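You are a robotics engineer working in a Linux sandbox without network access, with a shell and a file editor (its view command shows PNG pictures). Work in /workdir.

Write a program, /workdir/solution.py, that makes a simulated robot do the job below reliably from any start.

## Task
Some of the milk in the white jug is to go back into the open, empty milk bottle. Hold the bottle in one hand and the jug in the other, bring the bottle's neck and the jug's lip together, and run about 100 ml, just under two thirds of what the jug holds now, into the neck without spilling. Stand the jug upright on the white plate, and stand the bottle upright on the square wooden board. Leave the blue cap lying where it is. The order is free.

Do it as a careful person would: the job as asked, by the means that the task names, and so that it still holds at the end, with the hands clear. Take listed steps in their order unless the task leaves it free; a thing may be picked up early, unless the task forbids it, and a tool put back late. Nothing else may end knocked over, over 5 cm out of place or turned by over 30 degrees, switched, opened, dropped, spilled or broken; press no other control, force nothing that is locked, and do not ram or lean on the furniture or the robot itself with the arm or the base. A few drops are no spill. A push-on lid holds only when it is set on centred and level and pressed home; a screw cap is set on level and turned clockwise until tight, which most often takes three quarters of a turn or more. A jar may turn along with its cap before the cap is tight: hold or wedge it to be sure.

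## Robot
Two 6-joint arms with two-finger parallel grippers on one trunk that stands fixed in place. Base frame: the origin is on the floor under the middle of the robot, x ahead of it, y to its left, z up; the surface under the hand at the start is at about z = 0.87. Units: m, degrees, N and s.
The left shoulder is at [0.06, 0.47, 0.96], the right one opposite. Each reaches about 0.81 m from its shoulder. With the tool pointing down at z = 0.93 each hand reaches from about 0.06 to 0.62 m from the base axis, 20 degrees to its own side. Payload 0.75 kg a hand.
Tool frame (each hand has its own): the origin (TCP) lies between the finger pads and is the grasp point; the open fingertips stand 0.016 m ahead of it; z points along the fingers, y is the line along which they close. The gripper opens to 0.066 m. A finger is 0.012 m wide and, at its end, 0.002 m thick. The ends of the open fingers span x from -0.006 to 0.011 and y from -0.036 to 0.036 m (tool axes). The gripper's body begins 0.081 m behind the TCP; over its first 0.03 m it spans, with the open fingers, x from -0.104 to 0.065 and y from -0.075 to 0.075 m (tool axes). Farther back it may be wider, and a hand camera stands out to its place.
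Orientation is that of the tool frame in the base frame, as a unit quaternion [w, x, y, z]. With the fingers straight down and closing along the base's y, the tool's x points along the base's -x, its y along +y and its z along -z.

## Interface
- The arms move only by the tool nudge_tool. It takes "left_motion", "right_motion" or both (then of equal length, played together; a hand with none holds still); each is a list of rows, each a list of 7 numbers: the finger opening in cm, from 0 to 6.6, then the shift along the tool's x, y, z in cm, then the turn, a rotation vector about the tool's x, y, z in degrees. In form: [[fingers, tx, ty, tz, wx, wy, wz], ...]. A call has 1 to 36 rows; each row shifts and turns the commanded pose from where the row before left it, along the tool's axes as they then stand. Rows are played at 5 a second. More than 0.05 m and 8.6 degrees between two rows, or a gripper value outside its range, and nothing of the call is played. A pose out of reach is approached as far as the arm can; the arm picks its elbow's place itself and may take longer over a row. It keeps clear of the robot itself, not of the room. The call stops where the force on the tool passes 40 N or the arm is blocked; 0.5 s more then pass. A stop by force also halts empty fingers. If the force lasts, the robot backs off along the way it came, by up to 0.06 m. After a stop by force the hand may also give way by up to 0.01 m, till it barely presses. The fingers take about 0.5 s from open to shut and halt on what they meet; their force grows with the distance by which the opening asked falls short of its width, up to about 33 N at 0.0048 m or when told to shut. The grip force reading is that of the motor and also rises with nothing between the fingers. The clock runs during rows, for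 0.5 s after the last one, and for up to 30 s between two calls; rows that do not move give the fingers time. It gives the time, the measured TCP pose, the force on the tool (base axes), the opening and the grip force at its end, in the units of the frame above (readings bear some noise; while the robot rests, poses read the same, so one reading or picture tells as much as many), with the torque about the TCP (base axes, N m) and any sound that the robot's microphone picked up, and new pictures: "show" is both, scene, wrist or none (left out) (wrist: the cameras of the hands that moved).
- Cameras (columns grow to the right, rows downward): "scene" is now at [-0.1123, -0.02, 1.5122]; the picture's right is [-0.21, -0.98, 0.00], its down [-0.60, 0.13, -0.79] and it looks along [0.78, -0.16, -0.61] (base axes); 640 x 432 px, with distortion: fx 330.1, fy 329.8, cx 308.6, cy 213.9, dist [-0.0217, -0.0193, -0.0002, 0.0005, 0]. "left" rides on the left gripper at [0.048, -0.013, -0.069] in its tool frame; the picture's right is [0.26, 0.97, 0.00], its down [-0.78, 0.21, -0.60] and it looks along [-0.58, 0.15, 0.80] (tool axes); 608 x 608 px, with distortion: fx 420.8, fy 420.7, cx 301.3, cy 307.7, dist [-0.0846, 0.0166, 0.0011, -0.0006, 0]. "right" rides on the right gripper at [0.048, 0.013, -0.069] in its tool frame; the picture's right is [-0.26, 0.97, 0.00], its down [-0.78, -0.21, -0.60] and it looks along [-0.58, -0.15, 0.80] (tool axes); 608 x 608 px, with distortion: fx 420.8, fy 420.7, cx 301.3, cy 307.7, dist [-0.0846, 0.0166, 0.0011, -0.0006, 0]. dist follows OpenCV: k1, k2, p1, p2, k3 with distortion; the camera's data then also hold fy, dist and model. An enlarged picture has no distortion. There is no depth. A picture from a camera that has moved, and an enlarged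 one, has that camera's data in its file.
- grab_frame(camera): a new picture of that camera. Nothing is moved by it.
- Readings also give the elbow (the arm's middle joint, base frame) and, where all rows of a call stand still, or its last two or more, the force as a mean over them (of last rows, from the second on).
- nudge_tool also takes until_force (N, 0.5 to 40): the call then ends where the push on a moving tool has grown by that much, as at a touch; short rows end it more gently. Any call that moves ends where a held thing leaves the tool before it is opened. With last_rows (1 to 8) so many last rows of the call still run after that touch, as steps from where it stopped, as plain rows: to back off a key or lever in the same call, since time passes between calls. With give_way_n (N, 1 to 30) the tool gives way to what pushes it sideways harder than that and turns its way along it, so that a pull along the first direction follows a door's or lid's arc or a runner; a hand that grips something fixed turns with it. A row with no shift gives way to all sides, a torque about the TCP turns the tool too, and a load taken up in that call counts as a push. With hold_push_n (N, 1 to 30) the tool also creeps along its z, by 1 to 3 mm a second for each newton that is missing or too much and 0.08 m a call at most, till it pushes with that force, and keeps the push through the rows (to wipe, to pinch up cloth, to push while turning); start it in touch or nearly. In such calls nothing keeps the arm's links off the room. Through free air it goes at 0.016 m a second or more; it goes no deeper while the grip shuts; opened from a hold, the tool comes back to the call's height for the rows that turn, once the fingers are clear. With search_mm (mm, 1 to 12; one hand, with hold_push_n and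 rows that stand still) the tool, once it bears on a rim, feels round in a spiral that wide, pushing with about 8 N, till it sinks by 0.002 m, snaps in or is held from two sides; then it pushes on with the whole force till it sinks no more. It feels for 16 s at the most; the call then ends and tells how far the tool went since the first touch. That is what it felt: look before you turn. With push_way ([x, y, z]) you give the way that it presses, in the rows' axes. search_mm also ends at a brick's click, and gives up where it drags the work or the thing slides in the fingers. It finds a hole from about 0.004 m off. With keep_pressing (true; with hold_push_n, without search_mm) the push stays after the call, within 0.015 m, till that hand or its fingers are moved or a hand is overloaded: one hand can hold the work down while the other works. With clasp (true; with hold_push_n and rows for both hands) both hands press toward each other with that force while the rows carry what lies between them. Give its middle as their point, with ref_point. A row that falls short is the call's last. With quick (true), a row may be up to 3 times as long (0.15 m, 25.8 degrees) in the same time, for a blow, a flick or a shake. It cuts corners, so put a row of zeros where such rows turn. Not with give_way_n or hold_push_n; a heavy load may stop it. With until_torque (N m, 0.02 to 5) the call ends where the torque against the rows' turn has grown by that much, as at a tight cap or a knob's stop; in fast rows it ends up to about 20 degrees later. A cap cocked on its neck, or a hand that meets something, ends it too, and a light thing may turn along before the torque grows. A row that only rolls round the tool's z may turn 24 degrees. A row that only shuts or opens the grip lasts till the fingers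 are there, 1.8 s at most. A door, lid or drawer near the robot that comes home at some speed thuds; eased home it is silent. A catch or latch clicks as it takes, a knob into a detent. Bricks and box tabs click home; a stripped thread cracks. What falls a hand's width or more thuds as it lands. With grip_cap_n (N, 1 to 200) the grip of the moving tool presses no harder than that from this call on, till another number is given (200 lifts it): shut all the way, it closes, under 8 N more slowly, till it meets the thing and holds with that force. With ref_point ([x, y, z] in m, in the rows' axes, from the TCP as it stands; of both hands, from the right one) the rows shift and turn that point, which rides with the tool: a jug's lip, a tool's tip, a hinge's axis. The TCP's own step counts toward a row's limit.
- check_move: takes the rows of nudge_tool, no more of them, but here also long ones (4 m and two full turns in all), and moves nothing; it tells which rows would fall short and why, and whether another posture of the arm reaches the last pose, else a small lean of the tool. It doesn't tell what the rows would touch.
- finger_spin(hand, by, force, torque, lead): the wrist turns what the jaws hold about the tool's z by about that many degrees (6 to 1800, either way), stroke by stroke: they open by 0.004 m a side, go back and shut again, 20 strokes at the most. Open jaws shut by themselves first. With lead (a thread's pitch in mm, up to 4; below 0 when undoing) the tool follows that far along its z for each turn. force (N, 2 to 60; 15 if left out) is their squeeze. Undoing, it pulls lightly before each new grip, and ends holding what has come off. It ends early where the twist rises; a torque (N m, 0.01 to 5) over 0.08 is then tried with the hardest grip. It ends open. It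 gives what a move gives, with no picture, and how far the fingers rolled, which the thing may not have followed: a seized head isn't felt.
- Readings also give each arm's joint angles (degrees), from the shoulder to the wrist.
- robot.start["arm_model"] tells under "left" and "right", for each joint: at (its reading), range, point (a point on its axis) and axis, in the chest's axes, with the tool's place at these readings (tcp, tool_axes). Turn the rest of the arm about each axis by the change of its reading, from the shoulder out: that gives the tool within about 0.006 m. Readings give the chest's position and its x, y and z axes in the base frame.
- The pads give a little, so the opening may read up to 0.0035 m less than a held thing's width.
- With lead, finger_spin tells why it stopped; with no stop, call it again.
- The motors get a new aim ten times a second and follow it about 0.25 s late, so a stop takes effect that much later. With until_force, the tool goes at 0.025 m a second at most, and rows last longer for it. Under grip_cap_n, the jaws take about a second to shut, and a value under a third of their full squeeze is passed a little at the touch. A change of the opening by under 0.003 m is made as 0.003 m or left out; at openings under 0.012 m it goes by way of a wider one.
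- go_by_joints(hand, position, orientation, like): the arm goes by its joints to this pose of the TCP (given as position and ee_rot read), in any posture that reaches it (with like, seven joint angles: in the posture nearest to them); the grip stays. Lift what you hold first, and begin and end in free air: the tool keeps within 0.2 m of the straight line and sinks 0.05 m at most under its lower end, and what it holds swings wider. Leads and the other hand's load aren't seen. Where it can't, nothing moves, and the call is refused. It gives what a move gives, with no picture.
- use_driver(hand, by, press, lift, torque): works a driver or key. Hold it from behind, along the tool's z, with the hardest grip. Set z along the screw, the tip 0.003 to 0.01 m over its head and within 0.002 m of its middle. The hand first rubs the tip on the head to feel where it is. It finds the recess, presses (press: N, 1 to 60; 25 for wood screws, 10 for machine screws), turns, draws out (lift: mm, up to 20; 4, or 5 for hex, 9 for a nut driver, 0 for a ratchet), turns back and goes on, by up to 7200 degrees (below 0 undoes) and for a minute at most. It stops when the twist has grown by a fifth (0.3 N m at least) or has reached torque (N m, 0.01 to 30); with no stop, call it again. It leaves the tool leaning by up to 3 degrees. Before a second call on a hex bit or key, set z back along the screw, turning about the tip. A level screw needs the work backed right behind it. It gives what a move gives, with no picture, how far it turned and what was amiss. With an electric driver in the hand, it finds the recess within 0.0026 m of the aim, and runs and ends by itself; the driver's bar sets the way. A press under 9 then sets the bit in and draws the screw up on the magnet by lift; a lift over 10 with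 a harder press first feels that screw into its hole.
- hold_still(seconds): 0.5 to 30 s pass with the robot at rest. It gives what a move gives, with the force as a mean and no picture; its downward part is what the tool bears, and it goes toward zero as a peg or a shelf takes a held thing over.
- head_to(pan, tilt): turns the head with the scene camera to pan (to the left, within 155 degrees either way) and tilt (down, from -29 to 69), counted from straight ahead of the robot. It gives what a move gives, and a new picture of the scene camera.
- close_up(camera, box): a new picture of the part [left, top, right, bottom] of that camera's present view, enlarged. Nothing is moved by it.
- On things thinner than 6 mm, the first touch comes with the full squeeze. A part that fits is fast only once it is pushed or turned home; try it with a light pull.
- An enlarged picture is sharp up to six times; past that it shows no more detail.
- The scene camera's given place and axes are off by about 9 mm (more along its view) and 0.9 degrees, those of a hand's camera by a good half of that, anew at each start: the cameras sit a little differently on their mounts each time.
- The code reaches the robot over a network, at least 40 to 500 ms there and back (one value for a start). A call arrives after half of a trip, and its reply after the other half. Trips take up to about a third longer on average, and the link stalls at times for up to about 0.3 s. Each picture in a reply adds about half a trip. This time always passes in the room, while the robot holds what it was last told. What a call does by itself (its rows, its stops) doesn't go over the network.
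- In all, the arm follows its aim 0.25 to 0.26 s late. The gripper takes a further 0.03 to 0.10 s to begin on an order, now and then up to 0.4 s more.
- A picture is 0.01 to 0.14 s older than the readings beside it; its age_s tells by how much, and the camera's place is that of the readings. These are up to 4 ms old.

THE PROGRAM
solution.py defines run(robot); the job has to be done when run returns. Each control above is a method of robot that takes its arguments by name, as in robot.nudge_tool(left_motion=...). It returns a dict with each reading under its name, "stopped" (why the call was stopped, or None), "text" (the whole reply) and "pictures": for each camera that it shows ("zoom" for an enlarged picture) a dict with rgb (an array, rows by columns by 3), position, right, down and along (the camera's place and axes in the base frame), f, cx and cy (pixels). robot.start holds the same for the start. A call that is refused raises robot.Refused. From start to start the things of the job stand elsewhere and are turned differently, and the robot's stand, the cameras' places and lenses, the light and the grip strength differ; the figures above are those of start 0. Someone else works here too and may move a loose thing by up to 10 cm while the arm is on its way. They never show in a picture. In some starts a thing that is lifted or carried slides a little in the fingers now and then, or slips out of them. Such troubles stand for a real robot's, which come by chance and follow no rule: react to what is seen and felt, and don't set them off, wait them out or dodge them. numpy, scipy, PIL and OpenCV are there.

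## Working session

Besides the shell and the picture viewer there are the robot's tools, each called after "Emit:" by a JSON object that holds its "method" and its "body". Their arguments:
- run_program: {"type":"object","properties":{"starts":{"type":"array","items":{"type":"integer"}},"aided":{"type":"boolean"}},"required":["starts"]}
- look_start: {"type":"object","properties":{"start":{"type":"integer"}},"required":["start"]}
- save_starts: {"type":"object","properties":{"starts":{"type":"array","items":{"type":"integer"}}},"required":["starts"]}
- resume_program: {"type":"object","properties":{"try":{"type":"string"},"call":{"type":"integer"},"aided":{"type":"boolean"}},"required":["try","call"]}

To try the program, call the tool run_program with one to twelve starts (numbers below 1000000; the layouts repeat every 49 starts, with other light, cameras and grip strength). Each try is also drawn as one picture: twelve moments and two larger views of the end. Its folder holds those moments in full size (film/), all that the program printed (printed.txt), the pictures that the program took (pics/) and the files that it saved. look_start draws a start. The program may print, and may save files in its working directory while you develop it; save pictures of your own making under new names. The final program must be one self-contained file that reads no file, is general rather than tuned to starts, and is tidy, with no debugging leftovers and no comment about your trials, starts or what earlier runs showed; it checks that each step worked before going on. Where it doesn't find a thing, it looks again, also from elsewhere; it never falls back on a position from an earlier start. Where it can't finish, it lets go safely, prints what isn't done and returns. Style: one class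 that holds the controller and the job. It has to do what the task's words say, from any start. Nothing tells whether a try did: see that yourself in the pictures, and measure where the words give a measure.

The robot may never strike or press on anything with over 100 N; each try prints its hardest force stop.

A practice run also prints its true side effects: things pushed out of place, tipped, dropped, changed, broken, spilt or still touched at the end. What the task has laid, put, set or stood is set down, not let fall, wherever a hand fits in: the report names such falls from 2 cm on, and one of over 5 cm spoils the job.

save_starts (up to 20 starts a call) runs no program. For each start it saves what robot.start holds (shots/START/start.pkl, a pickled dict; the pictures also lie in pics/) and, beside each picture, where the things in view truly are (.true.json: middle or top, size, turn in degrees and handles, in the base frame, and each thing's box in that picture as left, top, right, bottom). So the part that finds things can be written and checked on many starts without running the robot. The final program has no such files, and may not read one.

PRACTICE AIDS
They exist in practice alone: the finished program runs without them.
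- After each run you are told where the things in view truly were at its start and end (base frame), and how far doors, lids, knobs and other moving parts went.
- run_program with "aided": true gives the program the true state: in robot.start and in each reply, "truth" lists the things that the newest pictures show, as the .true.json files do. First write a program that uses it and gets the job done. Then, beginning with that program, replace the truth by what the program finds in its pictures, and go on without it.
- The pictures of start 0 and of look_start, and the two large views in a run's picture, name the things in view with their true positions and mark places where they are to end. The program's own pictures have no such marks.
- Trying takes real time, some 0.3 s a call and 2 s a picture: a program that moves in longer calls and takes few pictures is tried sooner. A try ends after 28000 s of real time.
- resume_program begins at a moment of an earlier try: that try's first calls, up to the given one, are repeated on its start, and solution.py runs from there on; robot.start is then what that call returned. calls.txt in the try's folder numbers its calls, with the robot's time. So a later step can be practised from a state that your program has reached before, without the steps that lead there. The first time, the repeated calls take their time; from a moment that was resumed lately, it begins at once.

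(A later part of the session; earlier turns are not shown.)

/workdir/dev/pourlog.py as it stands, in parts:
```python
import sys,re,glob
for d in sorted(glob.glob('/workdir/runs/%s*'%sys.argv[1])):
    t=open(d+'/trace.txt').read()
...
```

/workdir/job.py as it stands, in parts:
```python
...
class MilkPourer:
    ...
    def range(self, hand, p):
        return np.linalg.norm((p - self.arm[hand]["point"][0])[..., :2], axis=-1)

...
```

Emit:
{"method": "run_program", "body": {"starts": [131,132,133,134,135,136,137,138,139,140]}}

```text
start 131: the program ran to its end; ended at 145 s after 137 calls; force stops 0; side effects: none; picture: runs/034_start131/film.png
truly, at the start (base frame, m): milk bottle middle [0.415, -0.043, 0.991], turned -2.0 degrees; plastic water jug middle [0.416, -0.241, 0.935], turned -28.0 degrees; side plate middle [0.622, -0.12, 0.88], turned 90.0 degrees; veneered panel middle [0.486, 0.246, 0.879], turned 43.0 degrees; dish cloth middle [0.432, -0.418, 0.871], its own corners [[0.526, -0.517, 0.871], [0.532, -0.329, 0.871], [0.344, -0.322, 0.871], [0.338, -0.51, 0.871]], 100% lying open; sandwich press switch middle [0.579, 0.54, 0.898], turned to -7.0 degrees (shut -7.0, open 7.0); packet of digestives middle [0.619, -0.43, 0.903], turned -100.0 degrees
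truly, at the end (base frame, m): milk bottle middle [0.49, 0.243, 1.009], turned 25.0 degrees; plastic water jug middle [0.634, -0.134, 0.941], turned -50.0 degrees; side plate middle [0.622, -0.12, 0.88], turned 90.0 degrees; veneered panel middle [0.486, 0.246, 0.879], turned 43.0 degrees; dish cloth middle [0.432, -0.418, 0.871], its own corners [[0.526, -0.517, 0.871], [0.532, -0.329, 0.871], [0.344, -0.322, 0.871], [0.338, -0.51, 0.871]], 100% lying open; sandwich press switch middle [0.579, 0.54, 0.898], turned to -7.0 degrees (shut -7.0, open 7.0); packet of digestives middle [0.619, -0.43, 0.903], turned -100.0 degrees
truly, parts that move: sandwich press switch turns from -7 (shut) to 7 (open) degrees: -7 at the start, -7 to -7 on the way, -7 at the end; radio volume knob turns from 0 (shut) to 270 (open) degrees: 0 at the start, 0 to 0 on the way, 0 at the end; radio tuning knob turns from 0 (shut) to 270 (open) degrees: 0 at the start, 0 to 0 on the way, 0 at the end; kitchen scale tare button slides from 0 (shut) to 2 (open) mm: -0 at the start, -0 to -0 on the way, -0 at the end
Poured 105 of 164 ml.
The bottle stands 4 mm from the middle of the board.
The jug stands 2 mm from the middle of the plate.
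The job is done.

start 132: the program ran to its end; ended at 192 s after 163 calls; force stops 0; side effects: none; picture: runs/034_start132/film.png
truly, at the start (base frame, m): milk bottle middle [0.492, 0.05, 0.991], turned 47.0 degrees; plastic water jug middle [0.383, -0.217, 0.935], turned -60.0 degrees; side plate middle [0.616, -0.163, 0.88], turned 95.0 degrees; veneered panel middle [0.396, 0.253, 0.879], turned -136.0 degrees; dish cloth middle [0.382, -0.468, 0.871], its own corners [[0.476, -0.567, 0.871], [0.482, -0.379, 0.871], [0.294, -0.372, 0.871], [0.288, -0.56, 0.871]], 100% lying open; sandwich press switch middle [0.529, 0.49, 0.898], turned to -7.0 degrees (shut -7.0, open 7.0); packet of digestives middle [0.569, -0.48, 0.903], turned -100.0 degrees; sandwich press plate middle [0.643, 0.6, 0.963], turned to -0.0 degrees (shut 0.0, open 100.0)
truly, at the end (base frame, m): milk bottle middle [0.395, 0.25, 1.009], turned 59.0 degrees; plastic water jug middle [0.626, -0.174, 0.941], turned -50.0 degrees; side plate middle [0.616, -0.163, 0.88], turned 95.0 degrees; veneered panel middle [0.396, 0.253, 0.879], turned -136.0 degrees; dish cloth middle [0.382, -0.468, 0.871], its own corners [[0.476, -0.567, 0.871], [0.482, -0.379, 0.871], [0.294, -0.372, 0.871], [0.288, -0.56, 0.871]], 100% lying open; sandwich press switch middle [0.529, 0.49, 0.898], turned to -7.0 degrees (shut -7.0, open 7.0); packet of digestives middle [0.569, -0.48, 0.903], turned -100.0 degrees; sandwich press plate middle [0.643, 0.6, 0.963], turned to -0.0 degrees (shut 0.0, open 100.0)
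truly, parts that move: sandwich press switch turns from -7 (shut) to 7 (open) degrees: -7 at the start, -7 to -7 on the way, -7 at the end; sandwich press plate turns from 0 (shut) to 100 (open) degrees: -0 at the start, -0 to -0 on the way, -0 at the end; radio volume knob turns from 0 (shut) to 270 (open) degrees: 0 at the start, 0 to 0 on the way, 0 at the end; radio tuning knob turns from 0 (shut) to 270 (open) degrees: 0 at the start, 0 to 0 on the way, 0 at the end
Poured 103 of 163 ml.
The bottle stands 4 mm from the middle of the board.
The jug stands 3 mm from the middle of the plate.
The job is done.

start 133: the program ran to its end; ended at 204 s after 155 calls; force stops 0; side effects: none; picture: runs/034_start133/film.png
truly, at the start (base frame, m): milk bottle middle [0.445, 0.067, 0.991], turned -79.0 degrees; plastic water jug middle [0.409, -0.195, 0.935], turned -76.0 degrees; side plate middle [0.62, -0.079, 0.88], turned 90.0 degrees; veneered panel middle [0.395, 0.329, 0.879], turned 74.0 degrees; dish cloth middle [0.382, -0.518, 0.871], its own corners [[0.476, -0.617, 0.871], [0.482, -0.429, 0.871], [0.294, -0.422, 0.871], [0.288, -0.61, 0.871]], 100% lying open; sandwich press switch middle [0.529, 0.44, 0.898], turned to -7.0 degrees (shut -7.0, open 7.0); packet of digestives middle [0.569, -0.53, 0.903], turned -100.0 degrees; sandwich press plate middle [0.643, 0.55, 0.963], turned to -0.0 degrees (shut 0.0, open 100.0); sandwich press middle [0.666, 0.55, 0.904], turned -90.0 degrees
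truly, at the end (base frame, m): milk bottle middle [0.398, 0.326, 1.009], turned -56.0 degrees; plastic water jug middle [0.633, -0.091, 0.941], turned -44.0 degrees; side plate middle [0.62, -0.079, 0.88], turned 90.0 degrees; veneered panel middle [0.395, 0.329, 0.879], turned 74.0 degrees; dish cloth middle [0.382, -0.518, 0.871], its own corners [[0.476, -0.617, 0.871], [0.482, -0.429, 0.871], [0.294, -0.422, 0.871], [0.288, -0.61, 0.871]], 100% lying open; packet of digestives middle [0.569, -0.53, 0.903], turned -100.0 degrees; sandwich press plate middle [0.643, 0.55, 0.963], turned to -0.0 degrees (shut 0.0, open 100.0); sandwich press middle [0.666, 0.55, 0.904], turned -90.0 degrees
truly, parts that move: sandwich press switch turns from -7 (shut) to 7 (open) degrees: -7 at the start, -7 to -7 on the way, -7 at the end; sandwich press plate turns from 0 (shut) to 100 (open) degrees: -0 at the start, -0 to -0 on the way, -0 at the end; kitchen scale tare button slides from 0 (shut) to 2 (open) mm: -0 at the start, -0 to -0 on the way, -0 at the end; radio volume knob turns from 0 (shut) to 270 (open) degrees: 0 at the start, 0 to 0 on the way, 0 at the end; radio tuning knob turns from 0 (shut) to 270 (open) degrees: 0 at the start, 0 to 0 on the way, 0 at the end
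Poured 104 of 164 ml.
The bottle stands 6 mm from the middle of the board.
The jug stands 1 mm from the middle of the plate.
The job is done.

start 134: the program ran to its end; ended at 181 s after 154 calls; force stops 0; side effects: none; picture: runs/034_start134/film.png
truly, at the start (base frame, m): milk bottle middle [0.472, 0.034, 0.991], turned 67.0 degrees; plastic water jug middle [0.331, -0.191, 0.935], turned 75.0 degrees; side plate middle [0.585, -0.164, 0.88], turned 92.0 degrees; veneered panel middle [0.473, 0.256, 0.879], turned -104.0 degrees; dish cloth middle [0.382, -0.518, 0.871], its own corners [[0.476, -0.617, 0.871], [0.482, -0.429, 0.871], [0.294, -0.422, 0.871], [0.288, -0.61, 0.871]], 100% lying open; sandwich press switch middle [0.529, 0.44, 0.898], turned to -7.0 degrees (shut -7.0, open 7.0); packet of digestives middle [0.569, -0.53, 0.903], turned -100.0 degrees; sandwich press plate middle [0.643, 0.55, 0.963], turned to -0.0 degrees (shut 0.0, open 100.0); sandwich press middle [0.666, 0.55, 0.904], turned -90.0 degrees
truly, at the end (base frame, m): milk bottle middle [0.476, 0.26, 1.009], turned 87.0 degrees; plastic water jug middle [0.597, -0.176, 0.941], turned -48.0 degrees; side plate middle [0.585, -0.164, 0.88], turned 92.0 degrees; veneered panel middle [0.473, 0.256, 0.879], turned -104.0 degrees; dish cloth middle [0.382, -0.518, 0.871], its own corners [[0.476, -0.617, 0.871], [0.482, -0.429, 0.871], [0.294, -0.422, 0.871], [0.288, -0.61, 0.871]], 100% lying open; sandwich press switch middle [0.529, 0.44, 0.898], turned to -7.0 degrees (shut -7.0, open 7.0); packet of digestives middle [0.569, -0.53, 0.903], turned -100.0 degrees; sandwich press plate middle [0.643, 0.55, 0.963], turned to -0.0 degrees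 (shut 0.0, open 100.0); sandwich press middle [0.666, 0.55, 0.904], turned -90.0 degrees
truly, parts that move: sandwich press switch turns from -7 (shut) to 7 (open) degrees: -7 at the start, -7 to -7 on the way, -7 at the end; sandwich press plate turns from 0 (shut) to 100 (open) degrees: -0 at the start, -0 to -0 on the way, -0 at the end; kitchen scale tare button slides from 0 (shut) to 2 (open) mm: -0 at the start, -0 to -0 on the way, -0 at the end; radio volume knob turns from 0 (shut) to 270 (open) degrees: 0 at the start, 0 to 0 on the way, 0 at the end; radio tuning knob turns from 0 (shut) to 270 (open) degrees: 0 at the start, 0 to 0 on the way, 0 at the end
Poured 101 of 164 ml.
The bottle stands 2 mm from the middle of the board.
The jug stands 2 mm from the middle of the plate.
The job is done.

start 135: the program ran to its end; ended at 171 s after 155 calls; force stops 0; side effects: none; picture: runs/034_start135/film.png
truly, at the start (base frame, m): milk bottle middle [0.426, 0.031, 0.991], turned 168.0 degrees; plastic water jug middle [0.464, -0.13, 0.935], turned 114.0 degrees; side plate middle [0.657, -0.07, 0.88], turned 90.0 degrees; veneered panel middle [0.473, 0.288, 0.879], turned 2.0 degrees; dish cloth middle [0.382, -0.368, 0.871], its own corners [[0.476, -0.467, 0.871], [0.482, -0.279, 0.871], [0.294, -0.272, 0.871], [0.288, -0.46, 0.871]], 100% lying open; sandwich press switch middle [0.529, 0.59, 0.898], turned to -7.0 degrees (shut -7.0, open 7.0); packet of digestives middle [0.569, -0.38, 0.903], turned -100.0 degrees; lid middle [0.32, 0.13, 0.877], turned 90.0 degrees; kitchen scale tare button middle [0.624, 0.325, 0.889], slid to -0.0 (shut 0.0, open 0.002)
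truly, at the end (base frame, m): milk bottle middle [0.471, 0.287, 1.009], turned -170.0 degrees; plastic water jug middle [0.669, -0.081, 0.941], turned -43.0 degrees; side plate middle [0.657, -0.07, 0.88], turned 90.0 degrees; veneered panel middle [0.473, 0.288, 0.879], turned 2.0 degrees; dish cloth middle [0.382, -0.368, 0.871], its own corners [[0.476, -0.467, 0.871], [0.482, -0.279, 0.871], [0.294, -0.272, 0.871], [0.288, -0.46, 0.871]], 100% lying open; sandwich press switch middle [0.529, 0.59, 0.898], turned to -7.0 degrees (shut -7.0, open 7.0); packet of digestives middle [0.569, -0.38, 0.903], turned -100.0 degrees; lid middle [0.32, 0.13, 0.877], turned 90.0 degrees
truly, parts that move: sandwich press switch turns from -7 (shut) to 7 (open) degrees: -7 at the start, -7 to -7 on the way, -7 at the end; kitchen scale tare button slides from 0 (shut) to 2 (open) mm: -0 at the start, -0 to -0 on the way, -0 at the end; radio volume knob turns from 0 (shut) to 270 (open) degrees: 0 at the start, 0 to 0 on the way, 0 at the end; radio tuning knob turns from 0 (shut) to 270 (open) degrees: 0 at the start, 0 to 0 on the way, 0 at the end
Poured 100 of 164 ml.
The bottle stands 4 mm from the middle of the board.
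The jug stands 2 mm from the middle of the plate.
The job is done.

start 136: the program ran to its end; ended at 173 s after 155 calls; force stops 0; side effects: none; picture: runs/034_start136/film.png
truly, at the start (base frame, m): milk bottle middle [0.469, 0.195, 0.991], turned -20.0 degrees; plastic water jug middle [0.422, -0.144, 0.935], turned 122.0 degrees; side plate middle [0.643, -0.17, 0.88], turned -82.0 degrees; veneered panel middle [0.41, 0.439, 0.879], turned 65.0 degrees; dish cloth middle [0.432, -0.468, 0.871], its own corners [[0.526, -0.567, 0.871], [0.532, -0.379, 0.871], [0.344, -0.372, 0.871], [0.338, -0.56, 0.871]], 100% lying open; sandwich press switch middle [0.579, 0.49, 0.898], turned to -7.0 degrees (shut -7.0, open 7.0); packet of digestives middle [0.619, -0.48, 0.903], turned -100.0 degrees
truly, at the end (base frame, m): milk bottle middle [0.41, 0.439, 1.009], turned -1.0 degrees; plastic water jug middle [0.649, -0.187, 0.941], turned -69.0 degrees; side plate middle [0.643, -0.17, 0.88], turned -82.0 degrees; veneered panel middle [0.41, 0.439, 0.879], turned 65.0 degrees; dish cloth middle [0.432, -0.468, 0.871], its own corners [[0.526, -0.567, 0.871], [0.532, -0.379, 0.871], [0.344, -0.372, 0.871], [0.338, -0.56, 0.871]], 100% lying open; sandwich press switch middle [0.579, 0.49, 0.898], turned to -7.0 degrees (shut -7.0, open 7.0); packet of digestives middle [0.619, -0.48, 0.903], turned -100.0 degrees; sandwich press plate middle [0.693, 0.6, 0.963], turned to -0.0 degrees (shut 0.0, open 100.0)
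truly, parts that move: sandwich press switch turns from -7 (shut) to 7 (open) degrees: -7 at the start, -7 to -7 on the way, -7 at the end; radio volume knob turns from 0 (shut) to 270 (open) degrees: 0 at the start, 0 to 0 on the way, 0 at the end; kitchen scale tare button slides from 0 (shut) to 2 (open) mm: -0 at the start, -0 to -0 on the way, -0 at the end; radio tuning knob turns from 0 (shut) to 270 (open) degrees: 0 at the start, 0 to 0 on the way, 0 at the end; sandwich press plate turns from 0 (shut) to 100 (open) degrees: -0 at the start, -0 to -0 on the way, -0 at the end
Poured 104 of 162 ml.
The bottle stands 4 mm from the middle of the board.
The jug stands 1 mm from the middle of the plate.
The job is done.

start 137: the program ran to its end; ended at 233 s after 185 calls; force stops 0; side effects: none; picture: runs/034_start137/film.png
truly, at the start (base frame, m): milk bottle middle [0.541, 0.084, 0.991], turned 43.0 degrees; plastic water jug middle [0.447, -0.24, 0.935], turned -157.0 degrees; side plate middle [0.662, -0.144, 0.88], turned 98.0 degrees; veneered panel middle [0.442, 0.308, 0.879], turned 139.0 degrees; dish cloth middle [0.432, -0.568, 0.871], its own corners [[0.526, -0.667, 0.871], [0.532, -0.479, 0.871], [0.344, -0.472, 0.871], [0.338, -0.66, 0.871]], 100% lying open; sandwich press switch middle [0.579, 0.39, 0.898], turned to -7.0 degrees (shut -7.0, open 7.0); packet of digestives middle [0.619, -0.58, 0.903], turned -100.0 degrees; sandwich press plate middle [0.693, 0.5, 0.963], turned to -0.0 degrees (shut 0.0, open 100.0)
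truly, at the end (base frame, m): milk bottle middle [0.442, 0.306, 1.009], turned 42.0 degrees; plastic water jug middle [0.67, -0.158, 0.941], turned -59.0 degrees; side plate middle [0.662, -0.144, 0.88], turned 98.0 degrees; veneered panel middle [0.442, 0.308, 0.879], turned 139.0 degrees; dish cloth middle [0.432, -0.568, 0.871], its own corners [[0.526, -0.667, 0.871], [0.532, -0.479, 0.871], [0.344, -0.472, 0.871], [0.338, -0.66, 0.871]], 100% lying open; packet of digestives middle [0.619, -0.58, 0.903], turned -100.0 degrees; sandwich press plate middle [0.693, 0.5, 0.963], turned to -0.0 degrees (shut 0.0, open 100.0)
truly, parts that move: sandwich press switch turns from -7 (shut) to 7 (open) degrees: -7 at the start, -7 to -7 on the way, -7 at the end; sandwich press plate turns from 0 (shut) to 100 (open) degrees: -0 at the start, -0 to -0 on the way, -0 at the end; kitchen scale tare button slides from 0 (shut) to 2 (open) mm: -0 at the start, -0 to -0 on the way, -0 at the end; radio volume knob turns from 0 (shut) to 270 (open) degrees: 0 at the start, 0 to 0 on the way, 0 at the end; radio tuning knob turns from 0 (shut) to 270 (open) degrees: 0 at the start, 0 to 0 on the way, 0 at the end
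Trouble: the left hand was stopped: stopped in row 4 (left hand): the held thing left the tool; the commanded pose is now the measured one
Poured 98 of 164 ml.
The bottle stands 3 mm from the middle of the board.
The jug stands 2 mm from the middle of the plate.
The job is done.

start 138: the program ran to its end; ended at 225 s after 152 calls; force stops 0; side effects: none; picture: runs/034_start138/film.png
truly, at the start (base frame, m): milk bottle middle [0.405, 0.117, 0.991], turned -18.0 degrees; plastic water jug middle [0.417, -0.181, 0.935], turned 148.0 degrees; side plate middle [0.644, -0.12, 0.88], turned 18.0 degrees; veneered panel middle [0.408, 0.346, 0.879], turned -117.0 degrees; dish cloth middle [0.432, -0.568, 0.871], its own corners [[0.526, -0.667, 0.871], [0.532, -0.479, 0.871], [0.344, -0.472, 0.871], [0.338, -0.66, 0.871]], 100% lying open; sandwich press switch middle [0.579, 0.39, 0.898], turned to -7.0 degrees (shut -7.0, open 7.0); packet of digestives middle [0.619, -0.58, 0.903], turned -100.0 degrees; sandwich press plate middle [0.693, 0.5, 0.963], turned to -0.0 degrees (shut 0.0, open 100.0)
truly, at the end (base frame, m): milk bottle middle [0.408, 0.349, 1.009], turned 8.0 degrees; plastic water jug middle [0.659, -0.135, 0.941], turned -47.0 degrees; side plate middle [0.644, -0.12, 0.88], turned 18.0 degrees; veneered panel middle [0.408, 0.346, 0.879], turned -117.0 degrees; dish cloth middle [0.432, -0.568, 0.871], its own corners [[0.526, -0.667, 0.871], [0.532, -0.479, 0.871], [0.344, -0.472, 0.871], [0.338, -0.66, 0.871]], 100% lying open; sandwich press switch middle [0.579, 0.39, 0.898], turned to -7.0 degrees (shut -7.0, open 7.0); packet of digestives middle [0.619, -0.58, 0.903], turned -100.0 degrees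; sandwich press plate middle [0.693, 0.5, 0.963], turned to -0.0 degrees (shut 0.0, open 100.0)
truly, parts that move: sandwich press switch turns from -7 (shut) to 7 (open) degrees: -7 at the start, -7 to -7 on the way, -7 at the end; sandwich press plate turns from 0 (shut) to 100 (open) degrees: -0 at the start, -0 to -0 on the way, -0 at the end; kitchen scale tare button slides from 0 (shut) to 2 (open) mm: -0 at the start, -0 to -0 on the way, -0 at the end; radio volume knob turns from 0 (shut) to 270 (open) degrees: 0 at the start, 0 to 0 on the way, 0 at the end; radio tuning knob turns from 0 (shut) to 270 (open) degrees: 0 at the start, 0 to 0 on the way, 0 at the end
Poured 107 of 164 ml.
The bottle stands 4 mm from the middle of the board.
The jug stands 3 mm from the middle of the plate.
The job is done.

start 139: the program ran to its end; ended at 186 s after 157 calls; force stops 0; side effects: none; picture: runs/034_start139/film.png
truly, at the start (base frame, m): milk bottle middle [0.499, -0.078, 0.991], turned 33.0 degrees; plastic water jug middle [0.395, -0.293, 0.935], turned 45.0 degrees; side plate middle [0.642, -0.279, 0.88], turned 169.0 degrees; veneered panel middle [0.376, 0.134, 0.879], turned 39.0 degrees; dish cloth middle [0.382, -0.568, 0.871], its own corners [[0.476, -0.667, 0.871], [0.482, -0.479, 0.871], [0.294, -0.472, 0.871], [0.288, -0.66, 0.871]], 100% lying open; sandwich press switch middle [0.529, 0.39, 0.898], turned to -7.0 degrees (shut -7.0, open 7.0); packet of digestives middle [0.569, -0.58, 0.903], turned -100.0 degrees; sandwich press plate middle [0.643, 0.5, 0.963], turned to -0.0 degrees (shut 0.0, open 100.0); sandwich press middle [0.666, 0.5, 0.904], turned -90.0 degrees
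truly, at the end (base frame, m): milk bottle middle [0.381, 0.136, 1.009], turned 43.0 degrees; plastic water jug middle [0.65, -0.294, 0.941], turned -63.0 degrees; side plate middle [0.642, -0.279, 0.88], turned 169.0 degrees; veneered panel middle [0.376, 0.134, 0.879], turned 39.0 degrees; dish cloth middle [0.382, -0.568, 0.871], its own corners [[0.476, -0.667, 0.871], [0.482, -0.479, 0.871], [0.294, -0.472, 0.871], [0.288, -0.66, 0.871]], 100% lying open; sandwich press switch middle [0.529, 0.39, 0.898], turned to -7.0 degrees (shut -7.0, open 7.0); sandwich press plate middle [0.643, 0.5, 0.963], turned to -0.0 degrees (shut 0.0, open 100.0); packet of digestives middle [0.569, -0.58, 0.903], turned -100.0 degrees; sandwich press middle [0.666, 0.5, 0.904], turned -90.0 degrees
truly, parts that move: sandwich press switch turns from -7 (shut) to 7 (open) degrees: -7 at the start, -7 to -7 on the way, -7 at the end; sandwich press plate turns from 0 (shut) to 100 (open) degrees: -0 at the start, -0 to -0 on the way, -0 at the end; radio volume knob turns from 0 (shut) to 270 (open) degrees: 0 at the start, 0 to 0 on the way, 0 at the end; radio tuning knob turns from 0 (shut) to 270 (open) degrees: 0 at the start, 0 to 0 on the way, 0 at the end; kitchen scale tare button slides from 0 (shut) to 2 (open) mm: -0 at the start, -0 to -0 on the way, -0 at the end
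Poured 103 of 164 ml.
The bottle stands 5 mm from the middle of the board.
The jug stands 1 mm from the middle of the plate.
The job is done.

start 140: the program ran to its end; ended at 170 s after 156 calls; force stops 0; side effects: none; picture: runs/034_start140/film.png
truly, at the start (base frame, m): milk bottle middle [0.544, -0.011, 0.991], turned 125.0 degrees; plastic water jug middle [0.383, -0.235, 0.935], turned 126.0 degrees; side plate middle [0.613, -0.251, 0.88], turned 82.0 degrees; veneered panel middle [0.407, 0.179, 0.879], turned -19.0 degrees; dish cloth middle [0.382, -0.568, 0.871], its own corners [[0.476, -0.667, 0.871], [0.482, -0.479, 0.871], [0.294, -0.472, 0.871], [0.288, -0.66, 0.871]], 100% lying open; sandwich press switch middle [0.529, 0.39, 0.898], turned to -7.0 degrees (shut -7.0, open 7.0); packet of digestives middle [0.569, -0.58, 0.903], turned -100.0 degrees; sandwich press plate middle [0.643, 0.5, 0.963], turned to -0.0 degrees (shut 0.0, open 100.0); sandwich press middle [0.666, 0.5, 0.904], turned -90.0 degrees
truly, at the end (base frame, m): milk bottle middle [0.408, 0.18, 1.009], turned 129.0 degrees; plastic water jug middle [0.623, -0.267, 0.941], turned -58.0 degrees; side plate middle [0.613, -0.251, 0.88], turned 82.0 degrees; veneered panel middle [0.407, 0.179, 0.879], turned -19.0 degrees; dish cloth middle [0.382, -0.568, 0.871], its own corners [[0.476, -0.667, 0.871], [0.482, -0.479, 0.871], [0.294, -0.472, 0.871], [0.288, -0.66, 0.871]], 100% lying open; sandwich press switch middle [0.529, 0.39, 0.898], turned to -7.0 degrees (shut -7.0, open 7.0); packet of digestives middle [0.569, -0.58, 0.903], turned -100.0 degrees; sandwich press plate middle [0.643, 0.5, 0.963], turned to -0.0 degrees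 (shut 0.0, open 100.0); sandwich press middle [0.666, 0.5, 0.904], turned -90.0 degrees
truly, parts that move: sandwich press switch turns from -7 (shut) to 7 (open) degrees: -7 at the start, -7 to -7 on the way, -7 at the end; sandwich press plate turns from 0 (shut) to 100 (open) degrees: -0 at the start, -0 to -0 on the way, -0 at the end; radio volume knob turns from 0 (shut) to 270 (open) degrees: 0 at the start, 0 to 0 on the way, 0 at the end; radio tuning knob turns from 0 (shut) to 270 (open) degrees: 0 at the start, 0 to 0 on the way, 0 at the end
Poured 104 of 165 ml.
The bottle stands 1 mm from the middle of the board.
The jug stands 1 mm from the middle of the plate.
The job is done.
```

View /workdir/runs/034_start137/film.png

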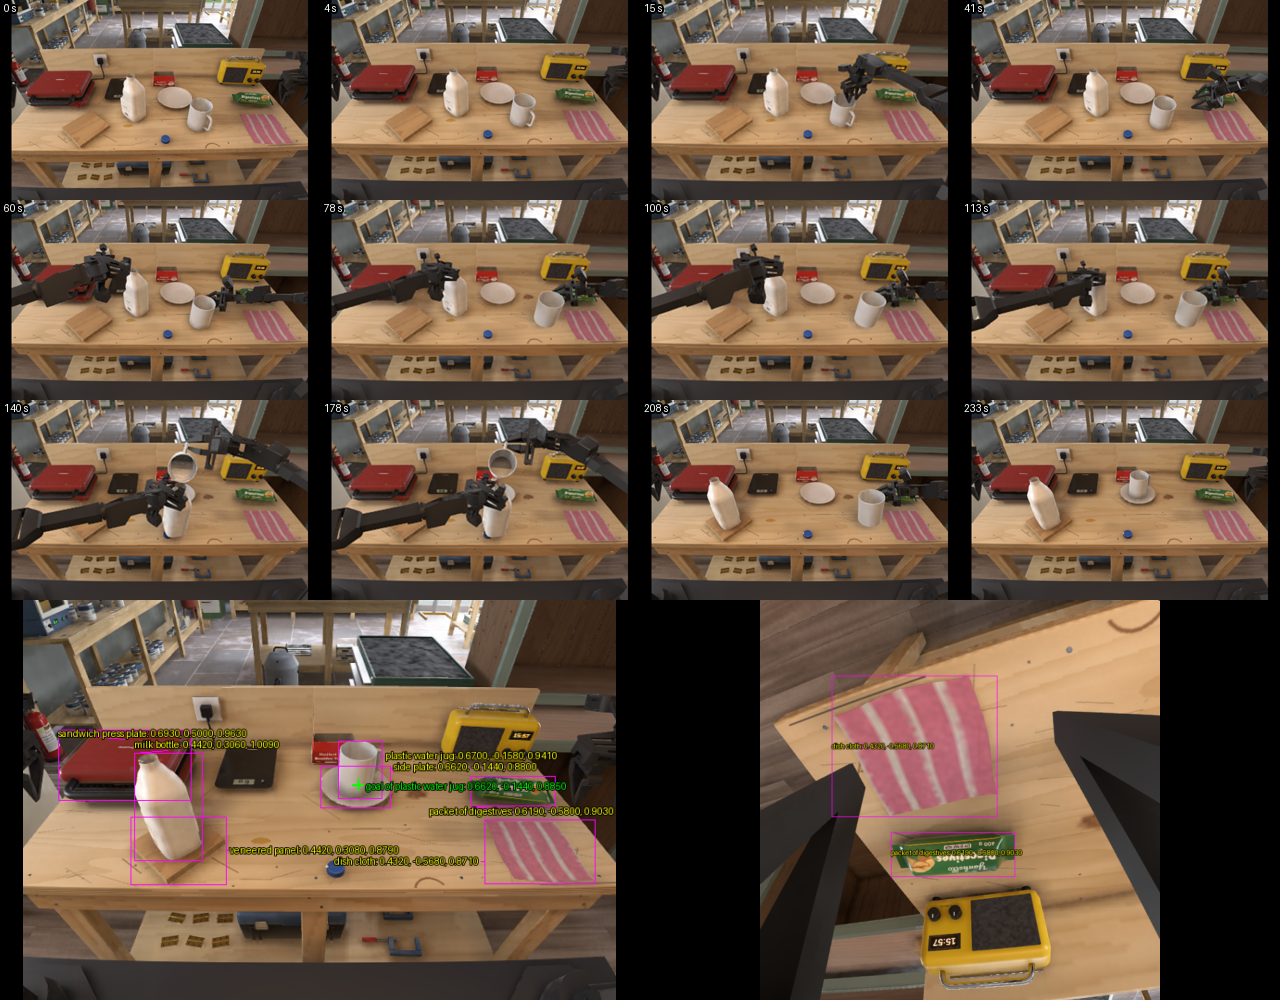

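```bash
cd /workdir; cp job.py dev/job_v5.py; ls runs/034_start137 runs/034_start137/film; ls runs/034_start137/pics | wc -l; grep -n "left the tool" -B3 -A3 runs/034_start137/calls.txt | cut -c1-200
```

```text
runs/034_start137:
calls.txt
film
film.png
pics
printed.txt
solution.py

runs/034_start137/film:
00_0s.png
01_4s.png
02_15s.png
03_41s.png
04_60s.png
05_78s.png
06_100s.png
07_113s.png
08_140s.png
09_178s.png
10_208s.png
11_233s.png
178
```

```bash
cd /workdir; cat > dev/ends.py <<'E'
import sys,glob,cv2,numpy as np
ims=[]
for d in sorted(glob.glob('/workdir/runs/%s*'%sys.argv[1])):
    f=sorted(glob.glob(d+'/film/11_*'))
    if not f: continue
    im=cv2.imread(f[0]); h,w=im.shape[:2]; im=im[int(h*.22):int(h*.8),int(w*.06):int(w*.94)]
    im=cv2.resize(im,(560,250)); cv2.putText(im,d.split('/')[-1],(5,20),0,0.6,(0,255,255),2); ims.append(im)
while len(ims)%3: ims.append(0*ims[0])
cv2.imwrite('/tmp/ends.png',np.vstack([np.hstack(ims[i:i+3]) for i in range(0,len(ims),3)]))
E
python3 dev/ends.py 034; sed -n 50,75p runs/034_start137/calls.txt | cut -c1-170
```

```text
50 65.3 s nudge_tool
51 66.3 s nudge_tool
52 68.2 s nudge_tool
53 68.3 s grab_frame
54 70.3 s nudge_tool
55 72.5 s nudge_tool
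56 72.7 s close_up
57 75.7 s nudge_tool
58 75.8 s grab_frame
59 78.2 s nudge_tool
60 79.3 s nudge_tool
61 80.8 s nudge_tool
62 82.4 s nudge_tool
63 83.5 s nudge_tool
64 91.4 s nudge_tool
65 92.4 s nudge_tool
66 92.6 s grab_frame
67 92.8 s close_up
68 99.8 s nudge_tool
69 99.9 s grab_frame
70 100.2 s close_up
71 100.7 s close_up
72 101.0 s close_up
73 101.2 s close_up
74 101.5 s grab_frame
75 103.2 s nudge_tool
```

View /tmp/ends.png

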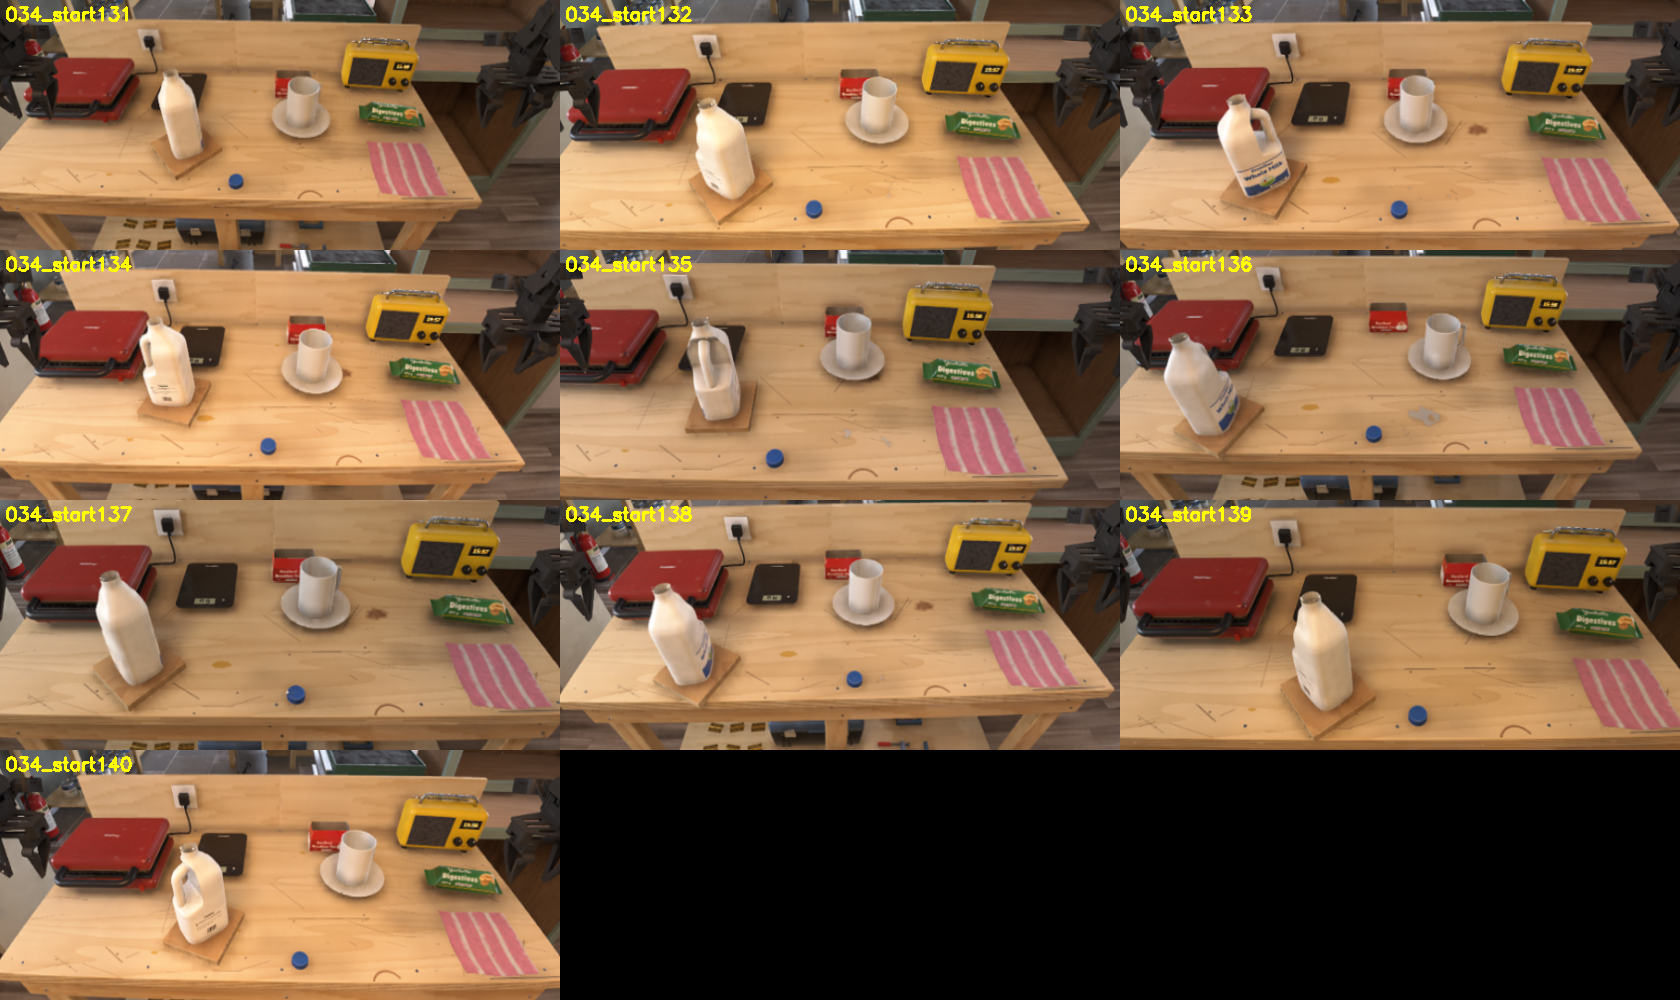

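```bash
cd /workdir; ls runs/034_start136/pics | grep png | tr '\n' ' '; echo; sed -n 60,125p runs/034_start136/calls.txt | tr '\n' ';'; ls runs/034_start136/film
```

```text
000_left.png 000_right.png 000_scene.png 001_scene.png 002_zoom.png 003_scene.png 004_zoom.png 005_scene.png 006_zoom.png 007_scene.png 008_zoom.png 009_scene.png 010_zoom.png 012_scene.png 013_zoom.png 014_right.png 018_right.png 031_scene.png 032_zoom.png 035_scene.png 036_zoom.png 037_right.png 039_right.png 044_right.png 045_scene.png 046_zoom.png 050_scene.png 051_zoom.png 052_left.png 054_left.png 056_left.png 061_left.png 064_zoom.png 067_left.png 073_left.png 078_zoom.png 082_zoom.png 085_zoom.png 087_left.png 090_left.png 092_left.png 094_left.png 096_left.png 099_left.png 100_zoom.png 102_left.png 104_left.png 106_left.png 109_left.png 110_zoom.png 112_left.png 114_left.png 116_left.png 119_left.png 120_zoom.png 122_left.png 124_left.png 133_zoom.png 136_zoom.png 145_left.png 146_zoom.png 153_scene.png 154_zoom.png 155_zoom.png 156_zoom.png 158_zoom.png 159_zoom.png 161_zoom.png 168_scene.png 169_zoom.png 174_scene.png 175_zoom.png 176_zoom.png 
60 67.2 s grab_frame;61 68.7 s nudge_tool;62 72.4 s nudge_tool;63 73.2 s nudge_tool;64 74.1 s nudge_tool;65 74.1 s grab_frame;66 75.9 s nudge_tool;67 78.6 s nudge_tool;68 80.7 s nudge_tool;69 80.8 s close_up;70 83.2 s nudge_tool;71 84.4 s hold_still;72 84.4 s close_up;73 85.3 s nudge_tool;74 86.5 s hold_still;75 86.5 s close_up;76 88.4 s nudge_tool;77 88.4 s grab_frame;78 89.7 s nudge_tool;79 89.8 s grab_frame;80 91.0 s nudge_tool;81 91.1 s grab_frame;82 92.5 s nudge_tool;83 92.6 s grab_frame;84 94.0 s nudge_tool;85 94.0 s grab_frame;86 95.5 s nudge_tool;87 95.5 s grab_frame;88 95.8 s close_up;89 96.9 s nudge_tool;90 97.0 s grab_frame;91 98.2 s nudge_tool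;92 98.2 s grab_frame;93 99.5 s nudge_tool;94 99.5 s grab_frame;95 101.0 s nudge_tool;96 101.0 s grab_frame;97 101.4 s close_up;98 102.7 s nudge_tool;99 102.7 s grab_frame;100 104.2 s nudge_tool;101 104.2 s grab_frame;102 105.5 s nudge_tool;103 105.5 s grab_frame;104 106.8 s nudge_tool;105 106.8 s grab_frame;106 107.2 s close_up;107 108.3 s nudge_tool;108 108.3 s grab_frame;109 109.8 s nudge_tool;110 109.8 s grab_frame;111 113.7 s hold_still;112 114.8 s nudge_tool;113 116.4 s hold_still;114 118.8 s nudge_tool;115 120.1 s nudge_tool;116 121.3 s hold_still;117 121.3 s close_up;118 122.6 s nudge_tool;119 123.8 s hold_still;120 123.8 s close_up;121 124.9 s nudge_tool;122 127.3 s nudge_tool;123 129.8 s nudge_tool;124 132.0 s nudge_tool;125 132.8 s nudge_tool;00_0s.png
01_3s.png
02_8s.png
03_31s.png
04_43s.png
05_59s.png
06_79s.png
07_95s.png
08_114s.png
09_152s.png
10_163s.png
11_173s.png
```

```bash
cd /workdir; cat > dev/lips.py <<'E'
import sys,glob,cv2,numpy as np,re
d='/workdir/runs/'+sys.argv[1]; a,b=int(sys.argv[2]),int(sys.argv[3]); ims=[]
for f in sorted(glob.glob(d+'/pics/*_left.png')):
    k=int(f.split('/')[-1][:3])
    if a<=k<=b:
        im=cv2.imread(f)[100:500,60:500]; im=cv2.resize(im,None,fx=0.8,fy=0.8,interpolation=cv2.INTER_AREA); cv2.putText(im,str(k),(5,20),0,0.7,(0,255,255),2); ims.append(im)
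while len(ims)%5: ims.append(0*ims[0])
cv2.imwrite('/tmp/lips.png',np.vstack([np.hstack(ims[i:i+5]) for i in range(0,len(ims),5)]))
E
python3 dev/lips.py 034_start136 87 146
```

```text
(no output)
```

View /tmp/lips.png

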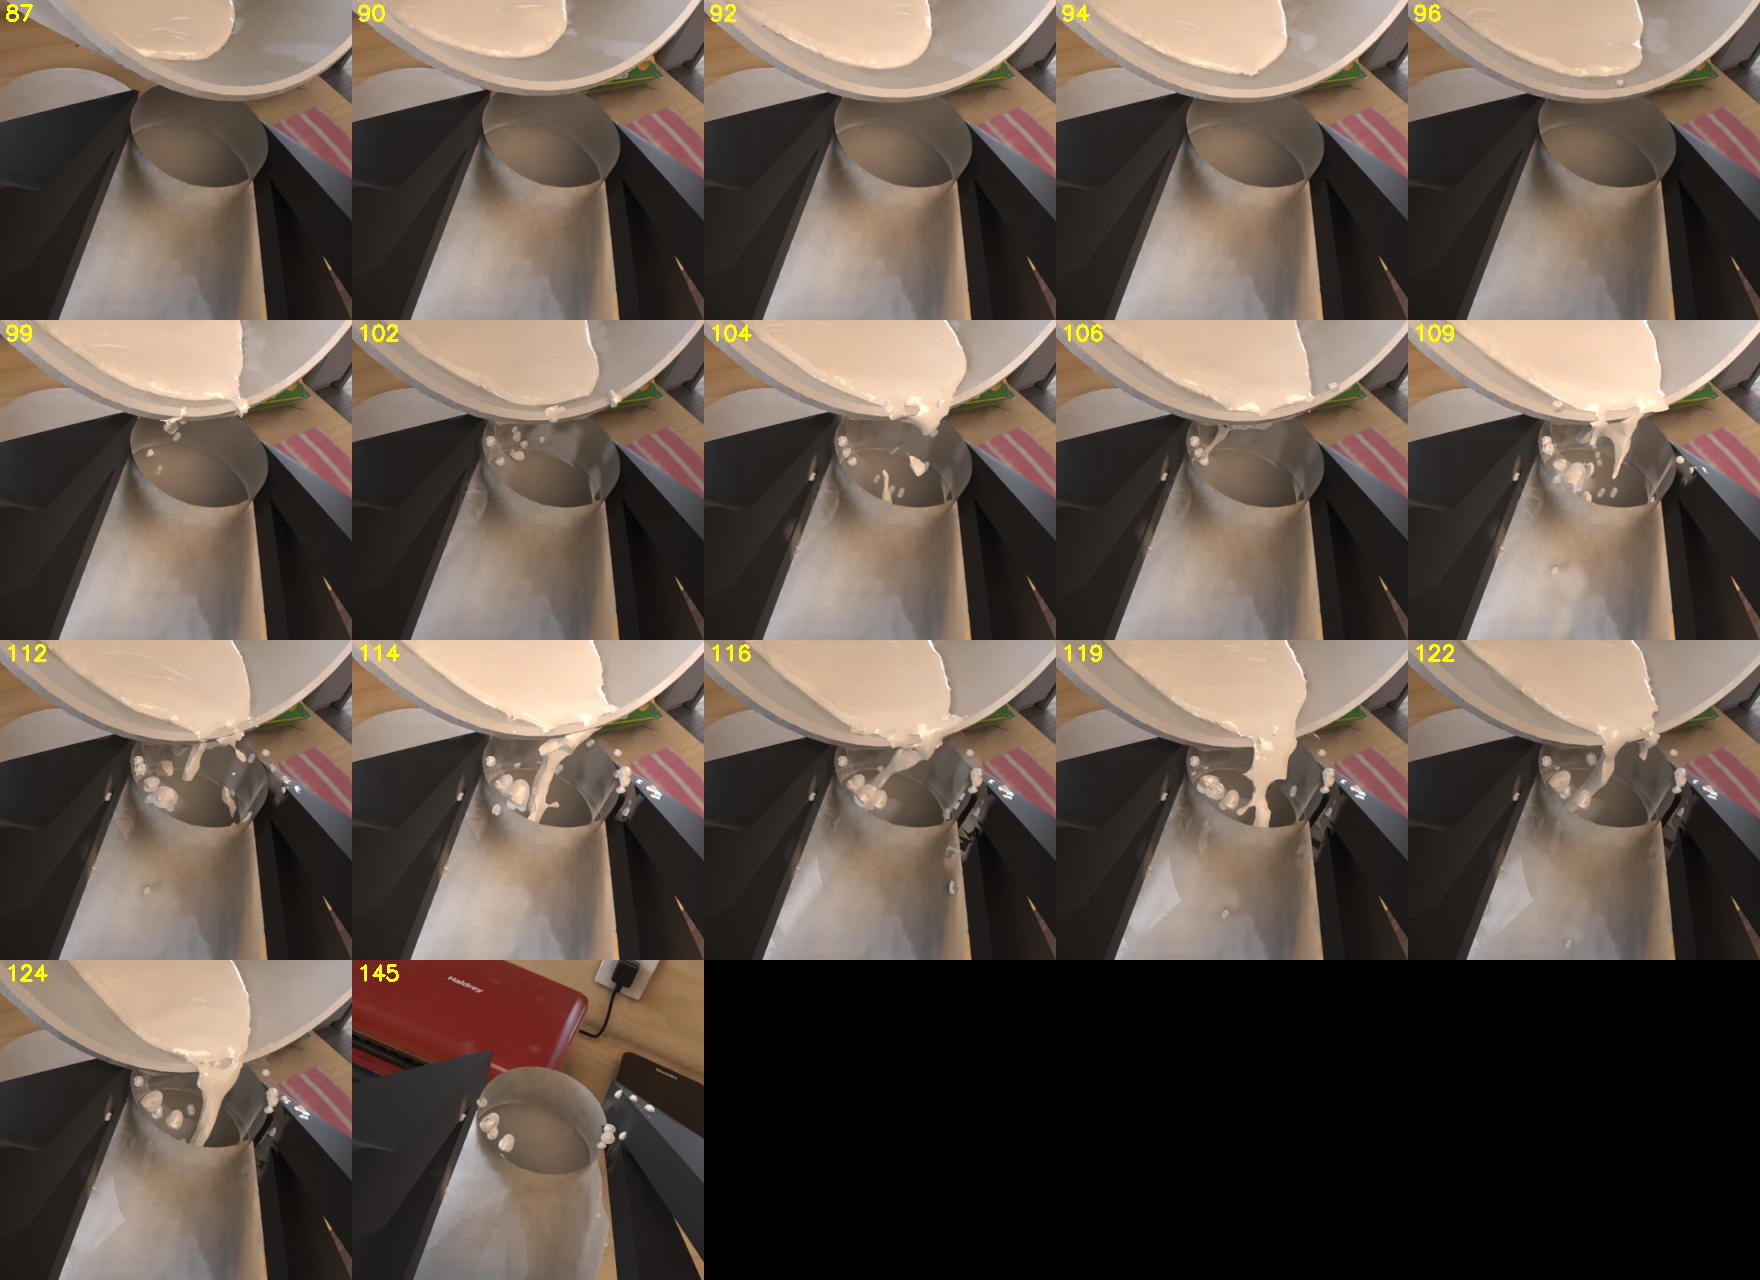

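```bash
cd /workdir; for s in 131 132 133 134 135 137 138 139 140; do echo $s $(ls runs/034_start$s/pics | grep left.png | cut -c1-3 | tr '\n' ' '); done; python3 dev/lips.py 034_start134 87 146
```

```text
131 000 032 034 036 040 046 050 065 067 069 071 074 076 079 082 084 086 089 092 094 096 099 103 125
132 000 064 066 068 072 078 084 098 101 103 105 107 110 113 115 117 120 123 125 127 130 133 135 155
133 000 055 057 059 063 069 075 090 093 095 097 099 102 105 107 109 112 115 117 120 122 125 127 148
134 000 051 053 055 060 066 071 086 088 090 092 095 097 100 103 105 107 110 113 115 117 120 124 145
135 000 052 054 057 062 068 073 087 090 092 094 096 099 102 104 106 109 112 114 116 119 122 124 145
137 000 050 052 054 059 065 085 087 089 093 099 103 118 120 122 125 127 129 132 134 138 140 143 145 149 151 154 157 177
138 000 052 054 056 060 067 074 089 092 094 096 099 101 104 107 109 111 115 117 119 121 125 127 147
139 000 056 058 061 064 070 075 090 092 094 097 099 101 104 107 109 111 115 117 119 121 125 127 148
140 000 054 056 058 062 068 073 087 090 092 094 096 099 102 104 106 109 112 114 116 119 122 124 145
```

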